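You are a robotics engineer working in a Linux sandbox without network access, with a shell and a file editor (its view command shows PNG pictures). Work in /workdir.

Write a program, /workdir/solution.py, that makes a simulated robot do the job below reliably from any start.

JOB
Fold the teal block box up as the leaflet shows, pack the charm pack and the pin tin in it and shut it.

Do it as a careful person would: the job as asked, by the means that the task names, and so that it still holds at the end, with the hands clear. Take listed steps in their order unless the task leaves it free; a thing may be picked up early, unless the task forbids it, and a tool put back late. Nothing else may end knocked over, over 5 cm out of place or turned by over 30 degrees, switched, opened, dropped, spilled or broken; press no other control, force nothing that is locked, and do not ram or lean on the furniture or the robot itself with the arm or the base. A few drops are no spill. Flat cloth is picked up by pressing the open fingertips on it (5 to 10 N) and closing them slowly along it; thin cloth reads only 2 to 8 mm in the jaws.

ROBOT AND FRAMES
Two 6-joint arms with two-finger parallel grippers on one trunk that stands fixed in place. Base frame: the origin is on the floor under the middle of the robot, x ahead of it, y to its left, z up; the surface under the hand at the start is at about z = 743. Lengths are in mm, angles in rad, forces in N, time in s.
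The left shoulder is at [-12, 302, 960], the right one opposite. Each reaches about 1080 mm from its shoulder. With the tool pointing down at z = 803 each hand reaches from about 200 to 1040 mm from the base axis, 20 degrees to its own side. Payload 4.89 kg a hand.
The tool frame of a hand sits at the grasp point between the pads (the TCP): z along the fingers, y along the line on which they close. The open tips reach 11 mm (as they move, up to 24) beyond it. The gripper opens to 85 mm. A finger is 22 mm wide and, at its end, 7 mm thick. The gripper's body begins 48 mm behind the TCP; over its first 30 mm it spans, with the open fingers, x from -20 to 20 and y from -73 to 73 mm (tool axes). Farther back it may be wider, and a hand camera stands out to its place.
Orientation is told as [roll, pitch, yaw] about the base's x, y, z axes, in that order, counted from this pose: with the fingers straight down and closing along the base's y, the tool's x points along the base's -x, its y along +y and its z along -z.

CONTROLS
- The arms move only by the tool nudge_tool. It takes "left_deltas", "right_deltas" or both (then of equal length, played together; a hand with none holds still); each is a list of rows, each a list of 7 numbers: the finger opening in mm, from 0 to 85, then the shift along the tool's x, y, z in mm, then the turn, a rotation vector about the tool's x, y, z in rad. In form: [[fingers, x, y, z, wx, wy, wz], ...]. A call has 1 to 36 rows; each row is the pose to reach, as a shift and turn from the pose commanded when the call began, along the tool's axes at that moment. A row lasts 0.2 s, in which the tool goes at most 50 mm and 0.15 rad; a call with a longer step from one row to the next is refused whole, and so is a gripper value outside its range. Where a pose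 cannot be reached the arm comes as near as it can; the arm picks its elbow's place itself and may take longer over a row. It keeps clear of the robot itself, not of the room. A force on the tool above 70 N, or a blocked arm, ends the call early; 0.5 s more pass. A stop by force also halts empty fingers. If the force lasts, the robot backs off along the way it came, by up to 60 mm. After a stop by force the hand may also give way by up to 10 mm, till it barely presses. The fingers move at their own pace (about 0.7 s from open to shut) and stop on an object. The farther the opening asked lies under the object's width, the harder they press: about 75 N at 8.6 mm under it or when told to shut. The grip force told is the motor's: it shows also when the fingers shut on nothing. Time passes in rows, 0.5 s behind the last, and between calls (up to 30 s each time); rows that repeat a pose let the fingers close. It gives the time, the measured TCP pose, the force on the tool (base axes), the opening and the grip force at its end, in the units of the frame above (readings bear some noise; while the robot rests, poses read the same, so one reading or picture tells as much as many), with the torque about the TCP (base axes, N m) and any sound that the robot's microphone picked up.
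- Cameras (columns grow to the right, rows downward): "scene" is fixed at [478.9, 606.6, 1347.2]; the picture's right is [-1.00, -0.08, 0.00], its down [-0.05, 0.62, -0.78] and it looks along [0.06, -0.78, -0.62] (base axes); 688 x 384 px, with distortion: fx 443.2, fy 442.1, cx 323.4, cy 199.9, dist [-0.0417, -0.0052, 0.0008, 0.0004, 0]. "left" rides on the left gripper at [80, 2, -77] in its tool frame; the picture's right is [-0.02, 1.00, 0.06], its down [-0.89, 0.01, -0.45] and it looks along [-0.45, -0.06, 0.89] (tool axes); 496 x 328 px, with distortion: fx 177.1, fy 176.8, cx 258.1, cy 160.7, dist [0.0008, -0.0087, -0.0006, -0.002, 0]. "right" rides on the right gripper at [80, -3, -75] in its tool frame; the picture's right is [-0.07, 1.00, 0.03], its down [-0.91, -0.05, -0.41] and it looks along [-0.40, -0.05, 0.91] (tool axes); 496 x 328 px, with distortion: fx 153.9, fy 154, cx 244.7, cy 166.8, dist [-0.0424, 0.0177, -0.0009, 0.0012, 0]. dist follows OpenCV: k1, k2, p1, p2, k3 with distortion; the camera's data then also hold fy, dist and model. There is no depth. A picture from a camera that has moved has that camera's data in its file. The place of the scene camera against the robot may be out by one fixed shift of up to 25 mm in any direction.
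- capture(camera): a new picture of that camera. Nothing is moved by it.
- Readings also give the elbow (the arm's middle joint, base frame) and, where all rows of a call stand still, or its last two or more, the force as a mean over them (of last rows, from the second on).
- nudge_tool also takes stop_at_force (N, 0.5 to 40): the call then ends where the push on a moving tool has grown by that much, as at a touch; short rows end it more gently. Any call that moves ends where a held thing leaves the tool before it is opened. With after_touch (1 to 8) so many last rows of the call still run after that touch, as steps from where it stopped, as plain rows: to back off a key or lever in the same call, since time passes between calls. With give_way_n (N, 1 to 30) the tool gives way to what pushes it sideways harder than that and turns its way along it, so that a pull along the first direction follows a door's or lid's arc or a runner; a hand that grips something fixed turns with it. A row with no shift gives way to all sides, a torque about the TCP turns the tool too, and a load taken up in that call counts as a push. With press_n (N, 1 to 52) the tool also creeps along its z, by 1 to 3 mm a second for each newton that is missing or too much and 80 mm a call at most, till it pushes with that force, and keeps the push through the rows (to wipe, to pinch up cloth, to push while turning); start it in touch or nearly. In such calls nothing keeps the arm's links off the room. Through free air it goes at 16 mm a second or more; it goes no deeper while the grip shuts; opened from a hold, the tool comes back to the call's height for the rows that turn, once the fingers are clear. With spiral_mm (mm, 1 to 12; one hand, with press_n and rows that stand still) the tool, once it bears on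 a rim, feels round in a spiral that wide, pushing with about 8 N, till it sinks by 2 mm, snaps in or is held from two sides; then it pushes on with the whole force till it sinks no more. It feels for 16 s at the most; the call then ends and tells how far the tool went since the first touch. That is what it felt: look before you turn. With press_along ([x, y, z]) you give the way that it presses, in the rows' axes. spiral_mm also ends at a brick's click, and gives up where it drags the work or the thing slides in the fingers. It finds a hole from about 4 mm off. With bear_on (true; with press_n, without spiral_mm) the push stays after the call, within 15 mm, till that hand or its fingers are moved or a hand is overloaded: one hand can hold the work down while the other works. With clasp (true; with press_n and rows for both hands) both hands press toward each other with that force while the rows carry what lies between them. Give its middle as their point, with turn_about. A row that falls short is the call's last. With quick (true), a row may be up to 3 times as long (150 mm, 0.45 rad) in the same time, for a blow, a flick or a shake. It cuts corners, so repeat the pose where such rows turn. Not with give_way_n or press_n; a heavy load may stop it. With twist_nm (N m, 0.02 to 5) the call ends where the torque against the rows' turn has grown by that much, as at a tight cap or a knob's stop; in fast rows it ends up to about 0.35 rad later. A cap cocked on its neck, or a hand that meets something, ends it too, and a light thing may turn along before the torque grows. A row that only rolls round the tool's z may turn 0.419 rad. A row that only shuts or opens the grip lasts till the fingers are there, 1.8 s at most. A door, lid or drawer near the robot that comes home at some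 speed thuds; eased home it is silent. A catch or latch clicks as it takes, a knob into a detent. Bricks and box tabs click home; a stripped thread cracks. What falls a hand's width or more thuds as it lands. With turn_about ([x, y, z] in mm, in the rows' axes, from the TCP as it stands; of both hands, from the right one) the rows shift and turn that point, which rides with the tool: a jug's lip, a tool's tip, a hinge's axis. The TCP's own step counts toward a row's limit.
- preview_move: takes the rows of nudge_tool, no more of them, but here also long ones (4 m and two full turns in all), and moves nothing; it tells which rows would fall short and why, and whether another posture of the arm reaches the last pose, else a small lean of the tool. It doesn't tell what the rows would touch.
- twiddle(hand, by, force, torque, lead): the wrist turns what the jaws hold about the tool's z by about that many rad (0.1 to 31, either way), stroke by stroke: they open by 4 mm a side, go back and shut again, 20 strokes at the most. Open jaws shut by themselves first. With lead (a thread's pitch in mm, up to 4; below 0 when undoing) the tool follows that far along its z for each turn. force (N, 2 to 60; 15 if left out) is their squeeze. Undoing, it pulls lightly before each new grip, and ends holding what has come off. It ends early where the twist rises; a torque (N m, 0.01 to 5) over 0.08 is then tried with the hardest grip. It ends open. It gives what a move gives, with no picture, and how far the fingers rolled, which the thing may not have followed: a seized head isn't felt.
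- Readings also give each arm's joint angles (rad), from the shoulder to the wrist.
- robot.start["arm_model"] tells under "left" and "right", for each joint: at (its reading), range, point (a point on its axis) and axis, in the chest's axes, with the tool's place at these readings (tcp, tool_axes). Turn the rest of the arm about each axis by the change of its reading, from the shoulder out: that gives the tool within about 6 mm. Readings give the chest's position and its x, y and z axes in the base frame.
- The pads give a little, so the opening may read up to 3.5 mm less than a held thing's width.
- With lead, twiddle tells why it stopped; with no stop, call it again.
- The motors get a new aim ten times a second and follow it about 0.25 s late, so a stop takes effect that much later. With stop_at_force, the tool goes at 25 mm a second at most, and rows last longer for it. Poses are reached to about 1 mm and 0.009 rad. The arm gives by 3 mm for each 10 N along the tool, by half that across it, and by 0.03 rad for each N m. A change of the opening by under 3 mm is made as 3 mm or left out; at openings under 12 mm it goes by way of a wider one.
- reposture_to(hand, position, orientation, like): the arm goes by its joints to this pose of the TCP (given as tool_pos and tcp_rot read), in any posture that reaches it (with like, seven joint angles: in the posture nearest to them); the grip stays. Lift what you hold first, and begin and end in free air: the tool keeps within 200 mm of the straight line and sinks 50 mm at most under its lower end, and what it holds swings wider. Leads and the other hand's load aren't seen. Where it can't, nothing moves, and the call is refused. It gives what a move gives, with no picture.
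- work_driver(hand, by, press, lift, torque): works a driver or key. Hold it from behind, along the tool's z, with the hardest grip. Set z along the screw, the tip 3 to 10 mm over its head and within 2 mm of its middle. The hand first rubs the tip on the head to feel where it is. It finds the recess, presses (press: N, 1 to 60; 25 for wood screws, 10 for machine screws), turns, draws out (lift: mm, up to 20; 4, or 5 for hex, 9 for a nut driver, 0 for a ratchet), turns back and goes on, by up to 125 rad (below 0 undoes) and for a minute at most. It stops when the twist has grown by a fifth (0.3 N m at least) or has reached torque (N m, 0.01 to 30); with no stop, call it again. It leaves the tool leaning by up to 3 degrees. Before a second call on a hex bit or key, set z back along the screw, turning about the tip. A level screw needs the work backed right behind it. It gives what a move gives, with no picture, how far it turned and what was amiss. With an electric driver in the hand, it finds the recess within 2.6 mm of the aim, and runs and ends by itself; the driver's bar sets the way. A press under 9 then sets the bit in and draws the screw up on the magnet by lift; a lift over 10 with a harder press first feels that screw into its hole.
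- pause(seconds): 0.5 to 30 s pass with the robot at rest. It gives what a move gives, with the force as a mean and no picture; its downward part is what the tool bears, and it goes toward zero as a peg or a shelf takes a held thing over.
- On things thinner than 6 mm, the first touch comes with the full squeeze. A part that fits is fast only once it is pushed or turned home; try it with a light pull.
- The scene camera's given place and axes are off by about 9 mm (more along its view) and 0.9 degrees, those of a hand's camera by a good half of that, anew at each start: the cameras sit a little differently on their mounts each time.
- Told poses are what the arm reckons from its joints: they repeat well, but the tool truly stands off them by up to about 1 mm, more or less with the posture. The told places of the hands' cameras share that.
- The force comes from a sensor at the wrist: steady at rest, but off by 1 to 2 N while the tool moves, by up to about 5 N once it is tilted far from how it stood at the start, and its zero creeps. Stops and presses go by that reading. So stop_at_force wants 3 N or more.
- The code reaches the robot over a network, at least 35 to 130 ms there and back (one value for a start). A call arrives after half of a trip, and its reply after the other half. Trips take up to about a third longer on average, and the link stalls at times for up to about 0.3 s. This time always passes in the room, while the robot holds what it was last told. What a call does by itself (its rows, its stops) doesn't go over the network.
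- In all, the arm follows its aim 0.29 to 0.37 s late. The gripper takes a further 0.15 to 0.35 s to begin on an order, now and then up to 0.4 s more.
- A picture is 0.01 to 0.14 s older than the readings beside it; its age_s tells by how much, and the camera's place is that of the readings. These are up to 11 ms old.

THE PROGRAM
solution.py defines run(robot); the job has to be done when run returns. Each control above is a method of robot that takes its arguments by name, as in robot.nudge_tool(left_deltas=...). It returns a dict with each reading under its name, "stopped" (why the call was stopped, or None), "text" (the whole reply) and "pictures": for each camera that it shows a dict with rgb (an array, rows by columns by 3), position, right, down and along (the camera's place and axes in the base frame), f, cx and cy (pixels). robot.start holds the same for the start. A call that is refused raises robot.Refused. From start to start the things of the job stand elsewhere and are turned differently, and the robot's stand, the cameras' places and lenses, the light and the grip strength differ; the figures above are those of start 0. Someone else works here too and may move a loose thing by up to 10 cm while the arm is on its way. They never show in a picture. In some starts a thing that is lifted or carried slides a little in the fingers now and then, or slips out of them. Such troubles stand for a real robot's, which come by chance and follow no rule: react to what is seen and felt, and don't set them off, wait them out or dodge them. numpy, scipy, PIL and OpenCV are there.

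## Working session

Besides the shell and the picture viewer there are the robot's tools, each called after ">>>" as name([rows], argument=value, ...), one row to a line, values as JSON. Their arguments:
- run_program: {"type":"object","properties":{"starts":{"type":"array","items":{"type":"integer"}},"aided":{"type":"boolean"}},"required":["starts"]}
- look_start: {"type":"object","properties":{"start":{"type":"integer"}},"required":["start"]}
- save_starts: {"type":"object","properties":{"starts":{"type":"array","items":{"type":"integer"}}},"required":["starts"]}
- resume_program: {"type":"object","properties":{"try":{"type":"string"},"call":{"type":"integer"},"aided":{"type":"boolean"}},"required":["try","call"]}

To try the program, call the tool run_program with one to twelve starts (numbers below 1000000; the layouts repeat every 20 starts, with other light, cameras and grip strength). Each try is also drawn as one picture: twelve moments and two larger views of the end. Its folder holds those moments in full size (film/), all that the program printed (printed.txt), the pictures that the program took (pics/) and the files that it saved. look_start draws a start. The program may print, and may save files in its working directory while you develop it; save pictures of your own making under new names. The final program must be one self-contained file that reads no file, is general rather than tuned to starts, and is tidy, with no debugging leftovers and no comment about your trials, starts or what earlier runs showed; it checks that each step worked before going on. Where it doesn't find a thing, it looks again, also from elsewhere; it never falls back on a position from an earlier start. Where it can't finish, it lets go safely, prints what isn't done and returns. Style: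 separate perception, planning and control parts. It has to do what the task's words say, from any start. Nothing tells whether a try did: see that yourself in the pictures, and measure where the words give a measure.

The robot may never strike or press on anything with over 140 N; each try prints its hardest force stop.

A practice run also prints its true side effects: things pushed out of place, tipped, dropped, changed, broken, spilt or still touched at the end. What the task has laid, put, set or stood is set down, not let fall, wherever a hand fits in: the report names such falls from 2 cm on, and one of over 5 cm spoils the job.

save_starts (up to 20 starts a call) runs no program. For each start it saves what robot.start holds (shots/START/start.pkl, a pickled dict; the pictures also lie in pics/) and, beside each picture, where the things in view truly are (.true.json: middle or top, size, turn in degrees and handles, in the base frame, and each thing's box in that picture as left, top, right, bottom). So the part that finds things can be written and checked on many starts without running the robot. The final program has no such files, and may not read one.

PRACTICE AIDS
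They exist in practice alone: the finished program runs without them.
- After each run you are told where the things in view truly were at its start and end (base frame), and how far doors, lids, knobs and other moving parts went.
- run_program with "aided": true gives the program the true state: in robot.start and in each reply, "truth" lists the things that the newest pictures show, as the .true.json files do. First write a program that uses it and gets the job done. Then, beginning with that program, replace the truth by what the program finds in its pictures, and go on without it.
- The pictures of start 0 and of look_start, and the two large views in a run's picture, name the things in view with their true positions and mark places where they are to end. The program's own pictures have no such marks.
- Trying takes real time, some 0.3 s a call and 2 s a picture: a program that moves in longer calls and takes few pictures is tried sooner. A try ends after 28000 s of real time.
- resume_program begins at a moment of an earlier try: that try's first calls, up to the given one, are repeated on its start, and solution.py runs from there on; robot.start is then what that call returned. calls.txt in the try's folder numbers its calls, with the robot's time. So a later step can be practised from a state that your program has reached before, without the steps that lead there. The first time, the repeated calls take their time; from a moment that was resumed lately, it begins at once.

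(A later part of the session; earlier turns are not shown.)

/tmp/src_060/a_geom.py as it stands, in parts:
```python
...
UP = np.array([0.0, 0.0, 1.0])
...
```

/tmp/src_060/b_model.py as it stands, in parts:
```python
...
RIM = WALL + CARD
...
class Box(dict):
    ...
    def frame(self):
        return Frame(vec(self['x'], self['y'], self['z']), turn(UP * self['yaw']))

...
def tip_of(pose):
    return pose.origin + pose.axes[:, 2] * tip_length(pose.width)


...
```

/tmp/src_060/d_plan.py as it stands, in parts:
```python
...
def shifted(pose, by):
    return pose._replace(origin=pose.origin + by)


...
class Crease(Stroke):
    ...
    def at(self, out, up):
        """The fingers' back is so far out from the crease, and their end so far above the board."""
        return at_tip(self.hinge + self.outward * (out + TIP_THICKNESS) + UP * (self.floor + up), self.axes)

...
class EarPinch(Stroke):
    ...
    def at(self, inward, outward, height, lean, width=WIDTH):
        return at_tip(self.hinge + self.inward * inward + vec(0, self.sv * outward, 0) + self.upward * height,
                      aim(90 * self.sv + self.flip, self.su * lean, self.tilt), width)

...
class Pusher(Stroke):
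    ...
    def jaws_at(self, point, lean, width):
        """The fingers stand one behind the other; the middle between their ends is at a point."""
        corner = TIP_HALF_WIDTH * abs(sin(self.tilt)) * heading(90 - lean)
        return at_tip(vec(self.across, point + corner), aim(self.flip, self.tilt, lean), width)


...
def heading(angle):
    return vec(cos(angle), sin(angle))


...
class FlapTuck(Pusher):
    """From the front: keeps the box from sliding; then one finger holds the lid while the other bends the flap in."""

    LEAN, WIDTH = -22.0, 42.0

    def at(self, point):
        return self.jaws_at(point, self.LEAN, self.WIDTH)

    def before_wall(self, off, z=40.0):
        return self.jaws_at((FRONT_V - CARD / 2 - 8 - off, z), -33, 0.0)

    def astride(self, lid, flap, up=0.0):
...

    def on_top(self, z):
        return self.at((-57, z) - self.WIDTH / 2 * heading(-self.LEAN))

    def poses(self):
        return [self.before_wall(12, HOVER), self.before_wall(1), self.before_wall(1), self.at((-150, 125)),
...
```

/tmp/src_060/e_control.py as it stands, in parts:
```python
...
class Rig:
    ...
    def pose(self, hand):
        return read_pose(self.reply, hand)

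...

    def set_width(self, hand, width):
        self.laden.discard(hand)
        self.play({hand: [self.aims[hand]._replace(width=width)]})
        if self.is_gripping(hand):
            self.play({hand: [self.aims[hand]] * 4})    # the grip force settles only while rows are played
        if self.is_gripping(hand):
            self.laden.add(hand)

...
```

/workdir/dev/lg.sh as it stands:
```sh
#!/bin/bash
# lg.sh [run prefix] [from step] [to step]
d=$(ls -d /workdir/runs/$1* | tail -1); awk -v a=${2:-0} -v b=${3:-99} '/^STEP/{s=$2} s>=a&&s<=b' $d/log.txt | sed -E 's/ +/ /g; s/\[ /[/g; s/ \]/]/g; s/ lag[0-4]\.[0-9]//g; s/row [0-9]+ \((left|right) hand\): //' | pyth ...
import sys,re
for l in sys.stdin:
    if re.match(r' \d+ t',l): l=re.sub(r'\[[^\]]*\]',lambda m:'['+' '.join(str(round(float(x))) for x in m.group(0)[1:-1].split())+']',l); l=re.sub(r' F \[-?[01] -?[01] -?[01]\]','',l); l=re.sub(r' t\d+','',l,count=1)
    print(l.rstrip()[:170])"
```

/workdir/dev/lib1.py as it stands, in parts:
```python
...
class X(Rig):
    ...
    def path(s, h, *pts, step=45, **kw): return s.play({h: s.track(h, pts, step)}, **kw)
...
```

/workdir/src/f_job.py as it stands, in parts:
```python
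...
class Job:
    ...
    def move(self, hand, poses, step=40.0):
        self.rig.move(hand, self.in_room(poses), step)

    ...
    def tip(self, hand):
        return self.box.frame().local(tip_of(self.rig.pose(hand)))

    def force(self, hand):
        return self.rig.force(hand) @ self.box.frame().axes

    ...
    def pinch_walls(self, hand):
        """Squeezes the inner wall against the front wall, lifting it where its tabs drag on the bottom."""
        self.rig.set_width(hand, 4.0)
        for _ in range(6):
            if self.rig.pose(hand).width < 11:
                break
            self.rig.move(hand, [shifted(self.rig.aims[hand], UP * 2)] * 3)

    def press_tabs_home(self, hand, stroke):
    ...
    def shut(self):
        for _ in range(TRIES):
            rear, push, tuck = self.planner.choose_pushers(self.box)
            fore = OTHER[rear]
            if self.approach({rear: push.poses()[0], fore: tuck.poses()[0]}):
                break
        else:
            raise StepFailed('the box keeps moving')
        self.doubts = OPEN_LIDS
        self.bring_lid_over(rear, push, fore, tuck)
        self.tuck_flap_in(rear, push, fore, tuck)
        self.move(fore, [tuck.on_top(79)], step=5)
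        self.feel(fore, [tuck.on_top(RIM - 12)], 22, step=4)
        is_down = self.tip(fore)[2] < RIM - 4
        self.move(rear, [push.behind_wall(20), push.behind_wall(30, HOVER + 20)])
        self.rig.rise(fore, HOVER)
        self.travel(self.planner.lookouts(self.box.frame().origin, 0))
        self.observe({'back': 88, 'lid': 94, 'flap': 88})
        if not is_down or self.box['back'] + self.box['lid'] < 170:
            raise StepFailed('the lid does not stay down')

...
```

```bash
cd /workdir && cat > dev/roll.sh <<'E'
#!/bin/bash
for d in $(ls -d /workdir/runs/$1*); do r=$(basename $d); bash /workdir/dev/lg.sh $r 7 7 | python3 -c "
import sys,re
L=sys.stdin.read().splitlines(); A={}; n=0; o=''
for l in L:
    A.update(dict(re.findall(r'(\w+)=(-?\d+)',l))); m=re.search(r'^ \d+ [lr]\d+ (\[.*?\])(?: lag\S+)?(?: F (\[.*?\]))? w([\d.]+)/(\d+) g(\d+)',l)
    if m and int(m[4])<20:
        s='%s F%s w%s g%s %s/%s/%s'%(m[1],m[2],m[3],m[5],A.get('fw'),A.get('wt'),A.get('iw'))
        if not n: o+=s
        n+=1
    elif n: o+=' -%d-> %s'%(n,s); n=0
    if 'click,' in l or 'click' in l and 'FAIL' not in l: o+=' CLICK'
    if 'FAIL' in l: o+=' FAIL\n     '
print('$r'[9:],o)"; done
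E
bash dev/roll.sh 057; bash dev/roll.sh 060; sed -n '/^class Pusher/,/^class WallRaise/p' src/d_plan.py
```

```text
203 [-20 -79 24] F[0 2 13] w19.2 g41 89/92/70 -3-> [-19 -83 24] F[-3 -3 16] w9.7 g61 89/71/109 CLICK
207 [-19 -79 26] F[2 5 11] w19.5 g62 89/93/69 -3-> [-19 -83 26] F[0 0 12] w9.1 g60 89/72/108 CLICK
209 [-20 -78 20] F[0 11 12] w20.4 g37 89/90/71 -9-> [-20 -84 22] F[2 -4 -16] w9.2 g60 89/70/111 CLICK
211 [20 -78 21] F[-1 14 6] w20.8 g42 89/96/64 -6-> [20 -83 22] F[4 0 0] w9.2 g42 89/70/110 CLICK
214 [-20 -80 22] F[-3 5 15] w16.7 g34 89/81/86 -3-> [-20 -83 21] F[-2 -2 13] w9.1 g61 89/70/110 CLICK
215 [21 -78 22] F[1 10 11] w20.3 g36 89/94/66 -9-> [21 -83 23] F[2 0 -9] w9.4 g20 89/71/109 CLICK
217 [-35 -78 22] F[-2 6 13] w20.4 g35 89/95/66 -8-> [-35 -84 22] F[5 0 -6] w9.2 g26 89/71/109 CLICK
219 [-35 -79 19] F[-1 6 6] w18.5 g16 89/83/82 -8-> [-35 -83 20] F[5 1 -13] w10.5 g11 89/70/109 CLICK
300 [-20 -78 22] F[-4 9 15] w19.9 g44 89/92/70 -6-> [-19 -84 22] F[1 -3 2] w9.2 g32 89/70/110 CLICK
301 [-20 -78 19] F[-2 11 7] w20.0 g13 89/89/74 -5-> [-20 -84 19] F[3 -2 -1] w9.2 g18 89/71/109 CLICK
302 [-21 -80 21] F[-2 6 8] w22.1 g26 89/97/63 -9-> [-21 -85 23] F[3 -5 -10] w10.0 g22 89/70/110 CLICK
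303 [-20 -81 19] F[-2 1 6] w15.1 g8 89/75/96 -3-> [-20 -84 19] F[-4 -4 7] w9.4 g22 89/71/109 CLICK
304 [-35 -76 20] F[-2 9 6] w19.9 g69 89/90/73 -3-> [-35 -82 21] F[-2 2 11] w9.2 g70 89/69/111 CLICK
305 [-34 -79 20] F[-2 8 8] w19.6 g14 89/89/74 -9-> [-34 -81 21] F[6 5 -11] w16.5 g20 89/79/89 FAIL
     [-35 -78 22] F[1 8 5] w15.7 g5 89/77/92 -9-> [-35 -81 23] F[6 4 -16] w9.2 g18 89/70/110 CLICK
306 [-20 -80 18] F[-1 6 4] w16.0 g23 89/76/93 -3-> [-20 -83 18] F[-2 -1 6] w9.2 g59 89/71/109 CLICK
307 [-20 -83 23] F[1 -2 6] w13.7 g13 89/72/102 -3-> [-20 -84 23] F[-1 -3 6] w9.5 g28 89/70/110 CLICK
308 
312 [-20 -77 20] F[-3 11 10] w21.6 g50 89/96/64 -6-> [-20 -83 21] F[3 -3 -2] w9.2 g39 89/70/110 CLICK
316 [-20 -81 26] F[-1 2 14] w16.6 g24 90/79/88 -3-> [-20 -84 27] F[-3 -3 13] w9.3 g64 90/70/110 CLICK
318 [-20 -78 19] F[-1 11 5] w21.3 g28 89/93/68 -8-> [-20 -84 20] F[5 -2 -13] w9.1 g21 89/70/110 CLICK
class Pusher(Stroke):
    """Fingers that push along v, at one place across the box. Points are (v, z); the wrist leans toward +v."""

    def __init__(self, across, tilt, flip=0):
        self.across, self.tilt, self.flip = across, tilt, flip

    def edge_at(self, point, lean):
        """Shut fingers go with their smooth, narrow side first; the leading edge of their end is at a point."""
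        axes = aim(90 * np.sign(self.LEAN), self.tilt, lean)
        corner = TIP_THICKNESS * abs(sin(self.tilt)) * heading(90 - lean)
        return at_tip(vec(self.across, point + corner) + axes[:, 0] * TIP_HALF_WIDTH, axes)

    def jaws_at(self, point, lean, width):
        """The fingers stand one behind the other; the middle between their ends is at a point."""
        corner = TIP_HALF_WIDTH * abs(sin(self.tilt)) * heading(90 - lean)
        return at_tip(vec(self.across, point + corner), aim(self.flip, self.tilt, lean), width)


class WallRaise(Pusher):
```

```bash
cd /workdir && bash dev/lg.sh 060_start305 7 8 | sed -n 70,100p; for s in 300 301 302 304 305 306 307 312 316 318; do bash dev/lg.sh 060_start$s 14 14 | grep -E "^ [0-9]+ [lr](9|8|10) " | tail -2 | tr '\n' '|'; echo; done
```

```text
 201 l3 [39 -80 73] lag32.9
 202 r1 [-36 -82 30] w56.3/56 g0
 203 l5 [39 -80 150] r5 [-36 -82 112] F [0 0 -2] w56.3/56 g0
 match 0.93 cpu 0.2
 OBS 206 err [0.5 0.2 -0.] -0.0 lbe 92/88
END err [0.5 0.2 -0.] -0.0 lbe 92/88
STEP 8 fold up the back wall call 207
 208 l19 [2 357 100] r19 [0 175 107]
 match 0.90 cpu 0.2
 OBS 211 err [0.5 0.4 -0.] 0.1 lbe 92/88
 212 r5 [0 176 11]
 213 r4 [0 176 6] F [-7 -6 29]
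 214 r4 [0 176 6] F [-6 -5 44]
 215 l5 [2 358 4]
 216 l9 [2 359 0] FELT
 217 l3 [1 353 0] F [3 7 1]
 218 l1 [1 352 0] F [2 12 1]
 219 l1 [1 352 0] lag5.5 F [2 14 1]
 220 l2 [1 340 30] lag5.4 F [2 10 5] lf=44
 221 l6 [0 363 3] lf=17
 222 l3 [0 358 4] F [-1 8 2]
 223 l1 [0 358 5] F [-1 11 2] lf=19
 224 l1 [0 357 5] lag5.2 F [-1 12 3]
 225 l3 [0 339 29] lag7.1 F [-5 11 11] lf=58
 226 l4 [0 357 100] lf=26
 match 0.96 cpu 0.3
 OBS 229 err [1. 0.6 -0.] 0.2 lbe 92/88
 230 r4 [-1 175 93] lag27.5
 231 l12 [0 343 101] w58.5/58 g0 r12 [0 -15 106]
 match 0.94 cpu 0.4
 OBS 234 err [0.3 0.2 -0.] -0.1 lbe 92/88
 374 r9 [-1 -77 41] F [-3 -1 11] w42.8/42 g3 bw=88 l=95 lf=85| 377 l9 [28 164 154] r9 [-67 -152 155]|
 360 r9 [0 -57 69] w44.3/42 g4 bw=90 l=79 lf=98| 363 r9 [0 -78 43] lag5.7 F [-3 -1 14] w49.7/42 g4 l=95 lf=85|
 351 r9 [0 -57 68] F [0 0 2] w42.8/42 g4 bw=90 l=80 lf=98| 354 r9 [0 -77 42] lag5.2 F [-4 -1 12] w42.4/42 g3 l=94 lf=85|
 374 r9 [1 -56 69] F [1 2 2] w42.3/42 g0 l=79 lf=97| 376 r9 [1 -77 40] F [-2 0 9] w42.3/42 g2 l=95 lf=85|
 392 r9 [1 -56 68] w43.1/42 g2 bw=90 l=80 lf=97| 395 r9 [0 -77 41] F [-4 -3 10] w42.8/42 g3 l=94 lf=85|
 361 r9 [0 -78 43] F [-1 0 9] w42.0/42 g4 l=95 lf=85| 364 l8 [-15 166 156] r8 [-25 -164 156]|
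 388 r9 [0 -59 72] w41.9/42 g0 l=90| 390 r9 [0 -79 46] F [-1 -1 6] w42.5/42 g2 l=95 lf=85|
 359 r9 [0 -56 67] w42.4/42 g0 bw=89 l=82 lf=94| 361 r9 [0 -76 41] F [-4 -2 16] w42.8/42 g4 l=95 lf=85 lbe=90|
 393 r9 [0 -59 73] F [-2 2 2] w43.2/42 g4 bw=90 l=79 lf=102| 395 r9 [1 -81 48] lag7.0 F [1 -4 12] w43.5/42 g4 l=92 lf=88 rbe=91|
 357 r9 [0 -57 69] F [2 -2 -2] w42.9/42 g2 bw=90 l=80 lf=97| 359 r9 [1 -76 41] F [1 -4 8] w42.9/42 g3 bw=89 l=94 lf=86|
```

```bash
cd /workdir && python3 - <<'E'
import sys; sys.path.insert(0,'dev'); from ed import *
sub('d_plan.py','''    def on_top(self, z):
        return self.at((-57, z) - self.WIDTH / 2 * heading(-self.LEAN))
''','''    def on_top(self, z):
        """One finger stays on the lid, at this height; the other opens clear of the front wall."""
        return self.jaws_at((-39, z) - self.WIDE / 2 * heading(-self.LEAN), self.LEAN, self.WIDE)
''')
sub('d_plan.py','LEAN, WIDTH = -22.0, 42.0','LEAN, WIDTH, WIDE = -22.0, 42.0, 72.0')
sub('f_job.py','self.move(fore, [tuck.on_top(79)], step=5)','self.move(fore, [tuck.on_top(77)], step=5)')
sub('f_job.py','is_down = self.tip(fore)[2] < RIM - 4','is_down = self.tip(fore)[2] < tip_of(tuck.on_top(RIM + 4))[2]')
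sub('f_job.py','''        for _ in range(6):
            if self.rig.pose(hand).width < 11:
                break
            self.rig.move(hand, [shifted(self.rig.aims[hand], UP * 2)] * 3)
''','''        for _ in range(12):
            if self.rig.pose(hand).width < 11:
                break
            self.rig.move(hand, [shifted(self.rig.aims[hand], self.box.frame().axes @ (0, -0.5, 2))] * 3)
        if self.force(hand)[2] < 0:
            self.rig.relax(hand)
''')
sub('e_control.py','''    def set_width(self, hand, width):''','''    def relax(self, hand):
        """Ceases to strain against whatever holds a hand back."""
        self.move(hand, [self.pose(hand)._replace(width=self.aims[hand].width)] * 2, step=4)

    def set_width(self, hand, width):''')
E
bash dev/plan_all.sh 2>&1 | cut -c1-150 | tail -22; python3 dev/build.py
```

```text
0 R*0/13  l 0 0 0 2.2s 1.0s; 1 R*0/13  l 0 0 0 2.1s 1.0s; 2 R*0/13  l 0 0 0 1.7s 1.2s; 3 R*0/6  l 0 0 -15 1.2s 1.4s; 4 R*0/13  l 0 0 0 1.1s 0.9s; 5 R0
```

```bash
cd /workdir && cat dev/plan_all.sh; bash dev/plan_all.sh 2>&1 | sed -E 's/ [0-9.]+s//g' | cut -c1-1500 | tail
```

```text
cd /workdir; (python3 dev/t3.py 0 1 2 3 4 5 6 7 8 9 > /tmp/a.txt & python3 dev/t3.py 10 11 12 13 14 15 16 17 18 19 > /tmp/b.txt; wait); cat /tmp/a.txt /tmp/b.txt | awk '{n=split($0,a,"|"); printf "%s %s %s; ", $1, $10, (($0 ~ /FAIL/)?$0:a[n])}'; echo
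0 R*0/13  l 0 0 0; 1 R*0/13  l 0 0 0; 2 R*0/13  l 0 0 0; 3 R*0/6  l 0 0 -15; 4 R*0/13  l 0 0 0; 5 R0/13  l 0 0 0; 6 R*0/12  l 0 0 -15; 7 R*8/6  l 0 15 -28; 8 L0/13  r 0 0 0; 9 R*0/13  l 0 28 0; 10 R*2/6  l 0 0 -15; 11 R*0/13  l 0 0 0; 12 R*0/13  l 0 15 0; 13 R*0/15  l 0 0 -15; 14 R*0/13  l 0 0 0; 15 R*0/13  l 0 0 0; 16 R*8/26  l 0 15 -28; 17 R*0/13  l 0 0 0; 18 R*0/14  l 0 15 0; 19 R*0/13  l 0 0 0; 
```

>>> run_program(starts=[303,305,307,308,309,310,311,313,314,315,317,319], aided=true)

```text
start 303: the program ran to its end; ended at 602 s after 393 calls; force stops 0; side effects: none; picture: runs/061_start303/film.png
truly, at the start (base frame, mm): teal block box middle [669.0, 243.0, 752.0], turned 38.0 degrees; charm pack middle [778.0, -13.0, 760.0], turned -152.0 degrees; teal block box inside top [668.0, 244.0, 754.0], turned 38.0 degrees; pin tin middle [986.0, 73.0, 763.0], turned 17.0 degrees; teal block box back wall middle [600.0, 332.0, 752.0], turned to -0.0 degrees (shut 90.0, open 0.0); teal block box lid middle [533.0, 417.0, 752.0], turned to 0.0 degrees (shut 90.0, open 0.0); teal block box right back ear middle [685.0, 398.0, 752.0], turned to 0.0 degrees (shut 90.0, open 0.0); teal block box right lid wing middle [608.0, 480.0, 752.0], turned to 0.0 degrees (shut 90.0, open 0.0); teal block box left lid wing middle [454.0, 360.0, 752.0], turned to 0.0 degrees (shut 90.0, open 0.0); teal block box left back ear middle [515.0, 265.0, 752.0], turned to 0.0 degrees (shut 90.0, open 0.0); teal block box lid flap middle [470.0, 499.0, 752.0], turned to 0.0 degrees (shut 90.0, open 0.0); teal block box right side middle [755.0, 309.0, 752.0], turned to -0.0 degrees (shut 90.0, open 0.0); purple-edged project board middle [713.0, 241.0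, 746.0], turned -54.0 degrees; teal block box left side middle [584.0, 176.0, 752.0], turned to -0.0 degrees (shut 90.0, open 0.0); teal block box left front ear middle [654.0, 87.0, 752.0], turned to -0.0 degrees (shut 90.0, open 0.0); teal block box front wall middle [739.0, 153.0, 752.0], turned to -0.0 degrees (shut 90.0, open 0.0)
truly, at the end (base frame, mm): teal block box middle [689.0, 223.0, 752.0], turned 39.0 degrees; teal block box inside top [687.0, 224.0, 754.0], turned 39.0 degrees; teal block box wall top middle [741.0, 158.0, 805.0], turned to 93.4 degrees (shut 90.0, open 0.0); teal block box front wall middle [743.0, 155.0, 779.0], turned to 89.5 degrees (shut 90.0, open 0.0); teal block box inner wall middle [738.0, 161.0, 779.0], turned to 85.8 degrees (shut 90.0, open 0.0); teal block box left front ear middle [700.0, 125.0, 779.0], turned to 89.6 degrees (shut 90.0, open 0.0); teal block box lid flap middle [736.0, 164.0, 777.0], turned to 85.3 degrees (shut 90.0, open 0.0); teal block box back wall middle [634.0, 291.0, 779.0], turned to 87.8 degrees (shut 90.0, open 0.0); teal block box left back ear middle [596.0, 255.0, 779.0], turned to 89.5 degrees (shut 90.0, open 0.0); teal block box lid middle [684.0, 228.0, 802.0], turned to 94.5 degrees (shut 90.0, open 0.0); teal block box left lid wing middle [628.0, 180.0, 782.0], turned to 97.0 degrees (shut 90.0, open 0.0); teal block box left side middle [625.0, 172.0, 779.0], turned to 89.9 degrees (shut 90.0, open 0.0); teal block box right side middle [752.0, 274.0, 779.0], turned to 89.9 degrees (shut 90.0, open 0.0); purple-edged project board middle [715.0, 242.0, 746.0], turned -54.0 degrees; block box leaflet middle [916.0, 510.0, 875.0], turned -57.0 degrees
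truly, parts that move: teal block box back wall turns from 90 (shut) to 0 (open) degrees: -0 at the start, -0.1 to 90.5 on the way, 87.8 at the end; teal block box lid turns from 90 (shut) to 0 (open) degrees: 0 at the start, -1.6 to 94.5 on the way, 94.5 at the end; teal block box right back ear turns from 90 (shut) to 0 (open) degrees: 0 at the start, -78.9 to 167.5 on the way, 90.1 at the end; teal block box right lid wing turns from 90 (shut) to 0 (open) degrees: 0 at the start, 0 to 172 on the way, 96.9 at the end; teal block box left lid wing turns from 90 (shut) to 0 (open) degrees: 0 at the start, 0 to 172 on the way, 97 at the end; teal block box left back ear turns from 90 (shut) to 0 (open) degrees: 0 at the start, -78.9 to 169.3 on the way, 89.5 at the end; teal block box lid flap turns from 90 (shut) to 0 (open) degrees: 0 at the start, 0 to 107.6 on the way, 85.3 at the end; teal block box right side turns from 90 (shut) to 0 (open) degrees: -0 at the start, -0 to 161.9 on the way, 89.9 at the end
ALL DONE
t=602 calls=393 real=832

start 305: the program ran to its end; ended at 542 s after 359 calls; force stops 0; side effects: none; picture: runs/061_start305/film.png
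truly, at the start (base frame, mm): teal block box middle [739.0, -7.0, 753.0], turned 6.0 degrees; charm pack middle [753.0, -314.0, 761.0], turned 137.0 degrees; teal block box inside top [738.0, -6.0, 754.0], turned 6.0 degrees; pin tin middle [672.0, -267.0, 763.0], turned 172.0 degrees; teal block box left back ear middle [620.0, 94.0, 753.0], turned to 0.0 degrees (shut 90.0, open 0.0); teal block box left lid wing middle [619.0, 206.0, 753.0], turned to 0.0 degrees (shut 90.0, open 0.0); teal block box left side middle [631.0, -18.0, 753.0], turned to -0.0 degrees (shut 90.0, open 0.0); teal block box back wall middle [727.0, 105.0, 753.0], turned to -0.0 degrees (shut 90.0, open 0.0); teal block box lid middle [716.0, 213.0, 753.0], turned to 0.0 degrees (shut 90.0, open 0.0); purple-edged project board middle [736.0, -5.0, 747.0], turned -85.0 degrees; teal block box left front ear middle [642.0, -130.0, 753.0], turned to -0.0 degrees (shut 90.0, open 0.0); teal block box lid flap middle [706.0, 316.0, 753.0], turned to 0.0 degrees (shut 90.0, open 0.0); teal block box right back ear middle [835.0, 116.0, 753.0], turned to 0.0 degrees (shut 90.0, open 0.0); teal block box right lid wing middle [813.0, 226.0, 753.0], turned to 0.0 degrees (shut 90.0, open 0.0); teal block box front wall middle [750.0, -120.0, 753.0], turned to -0.0 degrees (shut 90.0, open 0.0); teal block box inner wall middle [756.0, -179.0, 753.0], turned to -0.0 degrees (shut 90.0, open 0.0)
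truly, at the end (base frame, mm): teal block box middle [756.0, -19.0, 753.0], turned 1.0 degrees; teal block box wall top middle [758.0, -103.0, 806.0], turned to 86.9 degrees (shut 90.0, open 0.0); teal block box front wall middle [758.0, -106.0, 779.0], turned to 89.5 degrees (shut 90.0, open 0.0); teal block box back wall middle [754.0, 69.0, 779.0], turned to 87.9 degrees (shut 90.0, open 0.0); teal block box left back ear middle [702.0, 63.0, 779.0], turned to 89.5 degrees (shut 90.0, open 0.0); teal block box inner wall middle [758.0, -99.0, 780.0], turned to 92.3 degrees (shut 90.0, open 0.0); teal block box lid flap middle [758.0, -94.0, 777.0], turned to 85.3 degrees (shut 90.0, open 0.0); teal block box lid middle [756.0, -12.0, 802.0], turned to 94.5 degrees (shut 90.0, open 0.0); teal block box left lid wing middle [682.0, -16.0, 782.0], turned to 97.2 degrees (shut 90.0, open 0.0); teal block box left side middle [675.0, -21.0, 779.0], turned to 89.7 degrees (shut 90.0, open 0.0); purple-edged project board middle [740.0, -7.0, 747.0], turned -85.0 degrees; teal block box right side middle [838.0, -17.0, 779.0], turned to 89.7 degrees (shut 90.0, open 0.0); block box leaflet middle [1084.0, 14.0, 875.0], turned -97.0 degrees
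truly, parts that move: teal block box left back ear turns from 90 (shut) to 0 (open) degrees: 0 at the start, -78.8 to 167.1 on the way, 89.5 at the end; teal block box left lid wing turns from 90 (shut) to 0 (open) degrees: 0 at the start, 0 to 172 on the way, 97.2 at the end; teal block box left side turns from 90 (shut) to 0 (open) degrees: -0 at the start, -0 to 162.2 on the way, 89.7 at the end; teal block box back wall turns from 90 (shut) to 0 (open) degrees: -0 at the start, -0.8 to 90.5 on the way, 87.9 at the end; teal block box lid turns from 90 (shut) to 0 (open) degrees: 0 at the start, -1.7 to 94.5 on the way, 94.5 at the end; teal block box left front ear turns from 90 (shut) to 0 (open) degrees: -0 at the start, -78.8 to 166.6 on the way, 89.6 at the end; teal block box lid flap turns from 90 (shut) to 0 (open) degrees: 0 at the start, 0 to 106.9 on the way, 85.3 at the end; teal block box right back ear turns from 90 (shut) to 0 (open) degrees: 0 at the start, -78.9 to 167.2 on the way, 90 at the end
ALL DONE
t=542 calls=359 real=727

start 307: the program ran to its end; ended at 246 s after 178 calls; force stops 1, the hardest at 70 N; side effects: none; picture: runs/061_start307/film.png
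truly, at the start (base frame, mm): teal block box middle [703.0, 215.0, 745.0], turned 55.0 degrees; charm pack middle [824.0, -142.0, 754.0], turned -31.0 degrees; teal block box inside top [702.0, 216.0, 746.0], turned 55.0 degrees; pin tin middle [969.0, 2.0, 756.0], turned 8.0 degrees; teal block box right lid wing middle [574.0, 423.0, 745.0], turned to 0.0 degrees (shut 90.0, open 0.0); teal block box lid middle [521.0, 341.0, 745.0], turned to 0.0 degrees (shut 90.0, open 0.0); teal block box right back ear middle [672.0, 368.0, 745.0], turned to 0.0 degrees (shut 90.0, open 0.0); teal block box lid flap middle [437.0, 400.0, 745.0], turned to 0.0 degrees (shut 90.0, open 0.0); teal block box back wall middle [610.0, 279.0, 745.0], turned to -0.0 degrees (shut 90.0, open 0.0); teal block box left lid wing middle [463.0, 263.0, 745.0], turned to 0.0 degrees (shut 90.0, open 0.0); teal block box right side middle [765.0, 304.0, 745.0], turned to -0.0 degrees (shut 90.0, open 0.0); teal block box left back ear middle [549.0, 190.0, 745.0], turned to 0.0 degrees (shut 90.0, open 0.0); purple-edged project board middle [700.0, 218.0, 739.0], turned -51.0 degrees; teal block box left front ear middle [734.0, 62.0, 745.0], turned to -0.0 degrees (shut 90.0, open 0.0); teal block box left side middle [641.0, 126.0, 745.0], turned to -0.0 degrees (shut 90.0, open 0.0); teal block box right front ear middle [857.0, 239.0, 745.0], turned to -0.0 degrees (shut 90.0, open 0.0)
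truly, at the end (base frame, mm): teal block box middle [703.0, 220.0, 745.0], turned 56.0 degrees; charm pack middle [825.0, -142.0, 754.0], turned -31.0 degrees; teal block box inside top [702.0, 221.0, 746.0], turned 56.0 degrees; pin tin middle [969.0, 3.0, 756.0], turned 8.0 degrees; teal block box right front ear middle [802.0, 217.0, 771.0], turned to 89.5 degrees (shut 90.0, open 0.0); teal block box left side middle [658.0, 152.0, 771.0], turned to 89.8 degrees (shut 90.0, open 0.0); teal block box right side middle [749.0, 288.0, 771.0], turned to 90.2 degrees (shut 90.0, open 0.0); teal block box left back ear middle [605.0, 223.0, 771.0], turned to 88.4 degrees (shut 90.0, open 0.0); teal block box right back ear middle [662.0, 310.0, 771.0], turned to 88.4 degrees (shut 90.0, open 0.0); purple-edged project board middle [701.0, 218.0, 739.0], turned -51.0 degrees; teal block box left front ear middle [744.0, 130.0, 771.0], turned to 88.3 degrees (shut 90.0, open 0.0); teal block box back wall middle [609.0, 283.0, 745.0], turned to 0.0 degrees (shut 90.0, open 0.0); teal block box front wall middle [798.0, 157.0, 745.0], turned to 0.2 degrees (shut 90.0, open 0.0); teal block box wall top middle [823.0, 141.0, 745.0], turned to -0.0 degrees (shut 90.0, open 0.0); teal block box inner wall middle [847.0, 125.0, 745.0], turned to -0.0 degrees (shut 90.0, open 0.0); teal block box lid middle [519.0, 343.0, 745.0], turned to -0.0 degrees (shut 90.0, open 0.0)
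truly, parts that move: teal block box right lid wing turns from 90 (shut) to 0 (open) degrees: 0 at the start, 0 to 0 on the way, 0 at the end; teal block box lid turns from 90 (shut) to 0 (open) degrees: 0 at the start, -0.1 to 0 on the way, -0 at the end; teal block box right back ear turns from 90 (shut) to 0 (open) degrees: 0 at the start, -78.9 to 167.5 on the way, 88.4 at the end; teal block box lid flap turns from 90 (shut) to 0 (open) degrees: 0 at the start, 0 to 0 on the way, 0 at the end; teal block box back wall turns from 90 (shut) to 0 (open) degrees: -0 at the start, -0 to 0.1 on the way, 0 at the end; teal block box left lid wing turns from 90 (shut) to 0 (open) degrees: 0 at the start, 0 to 0 on the way, 0 at the end; teal block box right side turns from 90 (shut) to 0 (open) degrees: -0 at the start, -0 to 162.1 on the way, 90.2 at the end; teal block box left back ear turns from 90 (shut) to 0 (open) degrees: 0 at the start, -78.9 to 168.5 on the way, 88.4 at the end
step 1 failed: stopped in row 2 (left hand): the force on the tool passed its limit at 70 N (the readings are from 
step 1 failed: the edge of the card does not come up
step 7 failed: no hand can reach it
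step 7 failed: no hand can reach it
step 7 failed: no hand can reach it
GAVE UP roll the front wall over and lock it
t=246 calls=178 real=358

start 308: the program ran to its end; ended at 525 s after 363 calls; force stops 0; side effects: none; picture: runs/061_start308/film.png
truly, at the start (base frame, mm): teal block box middle [666.0, 201.0, 756.0], turned -165.0 degrees; charm pack middle [910.0, -82.0, 764.0], turned 135.0 degrees; teal block box inside top [666.0, 200.0, 757.0], turned -165.0 degrees; pin tin middle [915.0, -184.0, 763.0], turned -139.0 degrees; teal block box lid flap middle [751.0, -112.0, 756.0], turned to 0.0 degrees (shut 90.0, open 0.0); teal block box inner wall middle [620.0, 368.0, 756.0], turned to 0.0 degrees (shut 90.0, open 0.0); teal block box wall top middle [628.0, 340.0, 756.0], turned to 0.0 degrees (shut 90.0, open 0.0); teal block box front wall middle [636.0, 311.0, 756.0], turned to -0.0 degrees (shut 90.0, open 0.0); teal block box left front ear middle [740.0, 338.0, 756.0], turned to -0.0 degrees (shut 90.0, open 0.0); teal block box right front ear middle [532.0, 282.0, 756.0], turned to -0.0 degrees (shut 90.0, open 0.0); teal block box right lid wing middle [630.0, -41.0, 756.0], turned to 0.0 degrees (shut 90.0, open 0.0); teal block box lid middle [724.0, -12.0, 756.0], turned to 0.0 degrees (shut 90.0, open 0.0); teal block box left side middle [770.0, 230.0, 756.0], turned to -0.0 degrees (shut 90.0, open 0.0); teal block box right side middle [561.0, 173.0, 756.0], turned to -0.0 degrees (shut 90.0, open 0.0); teal block box left lid wing middle [819.0, 10.0, 756.0], turned to 0.0 degrees (shut 90.0, open 0.0); purple-edged project board middle [697.0, 138.0, 750.0], turned -57.0 degrees
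truly, at the end (base frame, mm): teal block box wall top middle [649.0, 285.0, 809.0], turned to 93.3 degrees (shut 90.0, open 0.0); teal block box back wall middle [695.0, 121.0, 783.0], turned to 87.8 degrees (shut 90.0, open 0.0); teal block box front wall middle [648.0, 288.0, 783.0], turned to 89.5 degrees (shut 90.0, open 0.0); teal block box inner wall middle [650.0, 282.0, 782.0], turned to 85.9 degrees (shut 90.0, open 0.0); teal block box lid flap middle [651.0, 277.0, 780.0], turned to 85.2 degrees (shut 90.0, open 0.0); teal block box lid middle [673.0, 198.0, 806.0], turned to 94.5 degrees (shut 90.0, open 0.0); purple-edged project board middle [699.0, 139.0, 750.0], turned -57.0 degrees; teal block box right side middle [593.0, 183.0, 783.0], turned to 89.8 degrees (shut 90.0, open 0.0); teal block box right lid wing middle [601.0, 180.0, 785.0], turned to 96.6 degrees (shut 90.0, open 0.0); teal block box left side middle [750.0, 227.0, 783.0], turned to 89.8 degrees (shut 90.0, open 0.0); block box leaflet middle [962.0, 310.0, 878.0], turned -54.0 degrees
truly, parts that move: teal block box lid flap turns from 90 (shut) to 0 (open) degrees: 0 at the start, 0 to 109.5 on the way, 85.2 at the end; teal block box inner wall turns from 90 (shut) to 0 (open) degrees: 0 at the start, 0 to 109.4 on the way, 85.9 at the end; teal block box wall top turns from 90 (shut) to 0 (open) degrees: 0 at the start, -0.1 to 95.9 on the way, 93.3 at the end; teal block box front wall turns from 90 (shut) to 0 (open) degrees: -0 at the start, -0 to 90.5 on the way, 89.5 at the end; teal block box left front ear turns from 90 (shut) to 0 (open) degrees: -0 at the start, -78.9 to 167.4 on the way, 89.6 at the end; teal block box right front ear turns from 90 (shut) to 0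 (open) degrees: -0 at the start, -78.9 to 169.9 on the way, 89.6 at the end; teal block box right lid wing turns from 90 (shut) to 0 (open) degrees: 0 at the start, 0 to 172 on the way, 96.6 at the end; teal block box lid turns from 90 (shut) to 0 (open) degrees: 0 at the start, -1.6 to 94.5 on the way, 94.5 at the end
ALL DONE
t=525 calls=363 real=704

start 309: the program ran to its end; ended at 537 s after 360 calls; force stops 0; side effects: none; picture: runs/061_start309/film.png
truly, at the start (base frame, mm): teal block box middle [453.0, -28.0, 744.0], turned 19.0 degrees; charm pack middle [459.0, -380.0, 753.0], turned 66.0 degrees; teal block box inside top [453.0, -27.0, 746.0], turned 19.0 degrees; pin tin middle [341.0, -381.0, 755.0], turned 85.0 degrees; teal block box right side middle [556.0, 6.0, 744.0], turned to -0.0 degrees (shut 90.0, open 0.0); teal block box right back ear middle [519.0, 113.0, 744.0], turned to 0.0 degrees (shut 90.0, open 0.0); teal block box right front ear middle [592.0, -100.0, 744.0], turned to -0.0 degrees (shut 90.0, open 0.0); block box leaflet middle [779.0, -117.0, 866.0], turned -95.0 degrees; purple-edged project board middle [455.0, -23.0, 738.0], turned -90.0 degrees; teal block box back wall middle [417.0, 79.0, 744.0], turned to -0.0 degrees (shut 90.0, open 0.0); teal block box right lid wing middle [474.0, 216.0, 744.0], turned to 0.0 degrees (shut 90.0, open 0.0); teal block box front wall middle [489.0, -136.0, 744.0], turned to -0.0 degrees (shut 90.0, open 0.0); teal block box lid middle [382.0, 181.0, 744.0], turned to -0.0 degrees (shut 90.0, open 0.0); teal block box wall top middle [499.0, -164.0, 744.0], turned to -0.0 degrees (shut 90.0, open 0.0); teal block box inner wall middle [508.0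, -192.0, 744.0], turned to -0.0 degrees (shut 90.0, open 0.0); teal block box left side middle [351.0, -63.0, 744.0], turned to -0.0 degrees (shut 90.0, open 0.0)
truly, at the end (base frame, mm): teal block box middle [456.0, -29.0, 744.0], turned 17.0 degrees; teal block box wall top middle [481.0, -109.0, 797.0], turned to 93.8 degrees (shut 90.0, open 0.0); teal block box back wall middle [430.0, 55.0, 771.0], turned to 87.8 degrees (shut 90.0, open 0.0); teal block box front wall middle [482.0, -112.0, 771.0], turned to 89.5 degrees (shut 90.0, open 0.0); teal block box inner wall middle [480.0, -105.0, 771.0], turned to 85.4 degrees (shut 90.0, open 0.0); teal block box lid flap middle [478.0, -101.0, 769.0], turned to 85.2 degrees (shut 90.0, open 0.0); teal block box lid middle [454.0, -22.0, 794.0], turned to 94.5 degrees (shut 90.0, open 0.0); teal block box left side middle [378.0, -53.0, 771.0], turned to 89.7 degrees (shut 90.0, open 0.0); teal block box left lid wing middle [384.0, -47.0, 773.0], turned to 96.3 degrees (shut 90.0, open 0.0); teal block box right side middle [534.0, -5.0, 771.0], turned to 89.7 degrees (shut 90.0, open 0.0); purple-edged project board middle [455.0, -23.0, 738.0], turned -90.0 degrees; block box leaflet middle [779.0, -117.0, 866.0], turned -95.0 degrees
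truly, parts that move: teal block box right side turns from 90 (shut) to 0 (open) degrees: -0 at the start, -0 to 161.9 on the way, 89.7 at the end; teal block box right back ear turns from 90 (shut) to 0 (open) degrees: 0 at the start, -78.9 to 169.8 on the way, 89.5 at the end; teal block box right front ear turns from 90 (shut) to 0 (open) degrees: -0 at the start, -78.9 to 167.2 on the way, 89.6 at the end; teal block box back wall turns from 90 (shut) to 0 (open) degrees: -0 at the start, -0.3 to 90.5 on the way, 87.8 at the end; teal block box right lid wing turns from 90 (shut) to 0 (open) degrees: 0 at the start, 0 to 172 on the way, 96.3 at the end; teal block box front wall turns from 90 (shut) to 0 (open) degrees: -0 at the start, -0 to 90.5 on the way, 89.5 at the end; teal block box lid turns from 90 (shut) to 0 (open) degrees: -0 at the start, -1.7 to 94.5 on the way, 94.5 at the end; teal block box wall top turns from 90 (shut) to 0 (open) degrees: -0 at the start, -0 to 94.3 on the way, 93.8 at the end
ALL DONE
t=537 calls=360 real=739

start 310: the program ran to its end; ended at 554 s after 362 calls; force stops 0; side effects: none; picture: runs/061_start310/film.png
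truly, at the start (base frame, mm): teal block box middle [730.0, 186.0, 753.0], turned 37.0 degrees; charm pack middle [751.0, -103.0, 762.0], turned 174.0 degrees; teal block box inside top [729.0, 187.0, 755.0], turned 37.0 degrees; pin tin middle [881.0, -150.0, 764.0], turned 164.0 degrees; teal block box left lid wing middle [517.0, 306.0, 753.0], turned to 0.0 degrees (shut 90.0, open 0.0); teal block box lid middle [597.0, 362.0, 753.0], turned to 0.0 degrees (shut 90.0, open 0.0); teal block box left back ear middle [576.0, 210.0, 753.0], turned to 0.0 degrees (shut 90.0, open 0.0); teal block box back wall middle [662.0, 276.0, 753.0], turned to -0.0 degrees (shut 90.0, open 0.0); teal block box lid flap middle [534.0, 444.0, 753.0], turned to 0.0 degrees (shut 90.0, open 0.0); teal block box right lid wing middle [673.0, 424.0, 753.0], turned to 0.0 degrees (shut 90.0, open 0.0); teal block box left side middle [644.0, 120.0, 753.0], turned to -0.0 degrees (shut 90.0, open 0.0); teal block box right back ear middle [749.0, 341.0, 753.0], turned to 0.0 degrees (shut 90.0, open 0.0); teal block box left front ear middle [712.0, 31.0, 753.0], turned to -0.0 degrees (shut 90.0, open 0.0); purple-edged project board middle [733.0, 184.0, 747.0], turned -58.0 degrees; teal block box inner wall middle [835.0, 48.0, 753.0], turned to -0.0 degrees (shut 90.0, open 0.0); teal block box right side middle [817.0, 251.0, 753.0], turned to -0.0 degrees (shut 90.0, open 0.0)
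truly, at the end (base frame, mm): teal block box middle [735.0, 166.0, 753.0], turned 36.0 degrees; teal block box wall top middle [785.0, 99.0, 806.0], turned to 93.2 degrees (shut 90.0, open 0.0); teal block box front wall middle [787.0, 97.0, 780.0], turned to 89.5 degrees (shut 90.0, open 0.0); teal block box inner wall middle [783.0, 102.0, 780.0], turned to 86.0 degrees (shut 90.0, open 0.0); teal block box lid flap middle [780.0, 106.0, 778.0], turned to 85.3 degrees (shut 90.0, open 0.0); teal block box back wall middle [683.0, 237.0, 780.0], turned to 87.8 degrees (shut 90.0, open 0.0); teal block box left back ear middle [644.0, 203.0, 780.0], turned to 89.5 degrees (shut 90.0, open 0.0); teal block box lid middle [731.0, 172.0, 803.0], turned to 94.5 degrees (shut 90.0, open 0.0); teal block box left lid wing middle [673.0, 126.0, 783.0], turned to 96.9 degrees (shut 90.0, open 0.0); teal block box left side middle [670.0, 118.0, 780.0], turned to 89.9 degrees (shut 90.0, open 0.0); teal block box right side middle [801.0, 215.0, 780.0], turned to 89.9 degrees (shut 90.0, open 0.0); purple-edged project board middle [735.0, 185.0, 747.0], turned -58.0 degrees; block box leaflet middle [1079.0, 221.0, 876.0], turned -61.0 degrees
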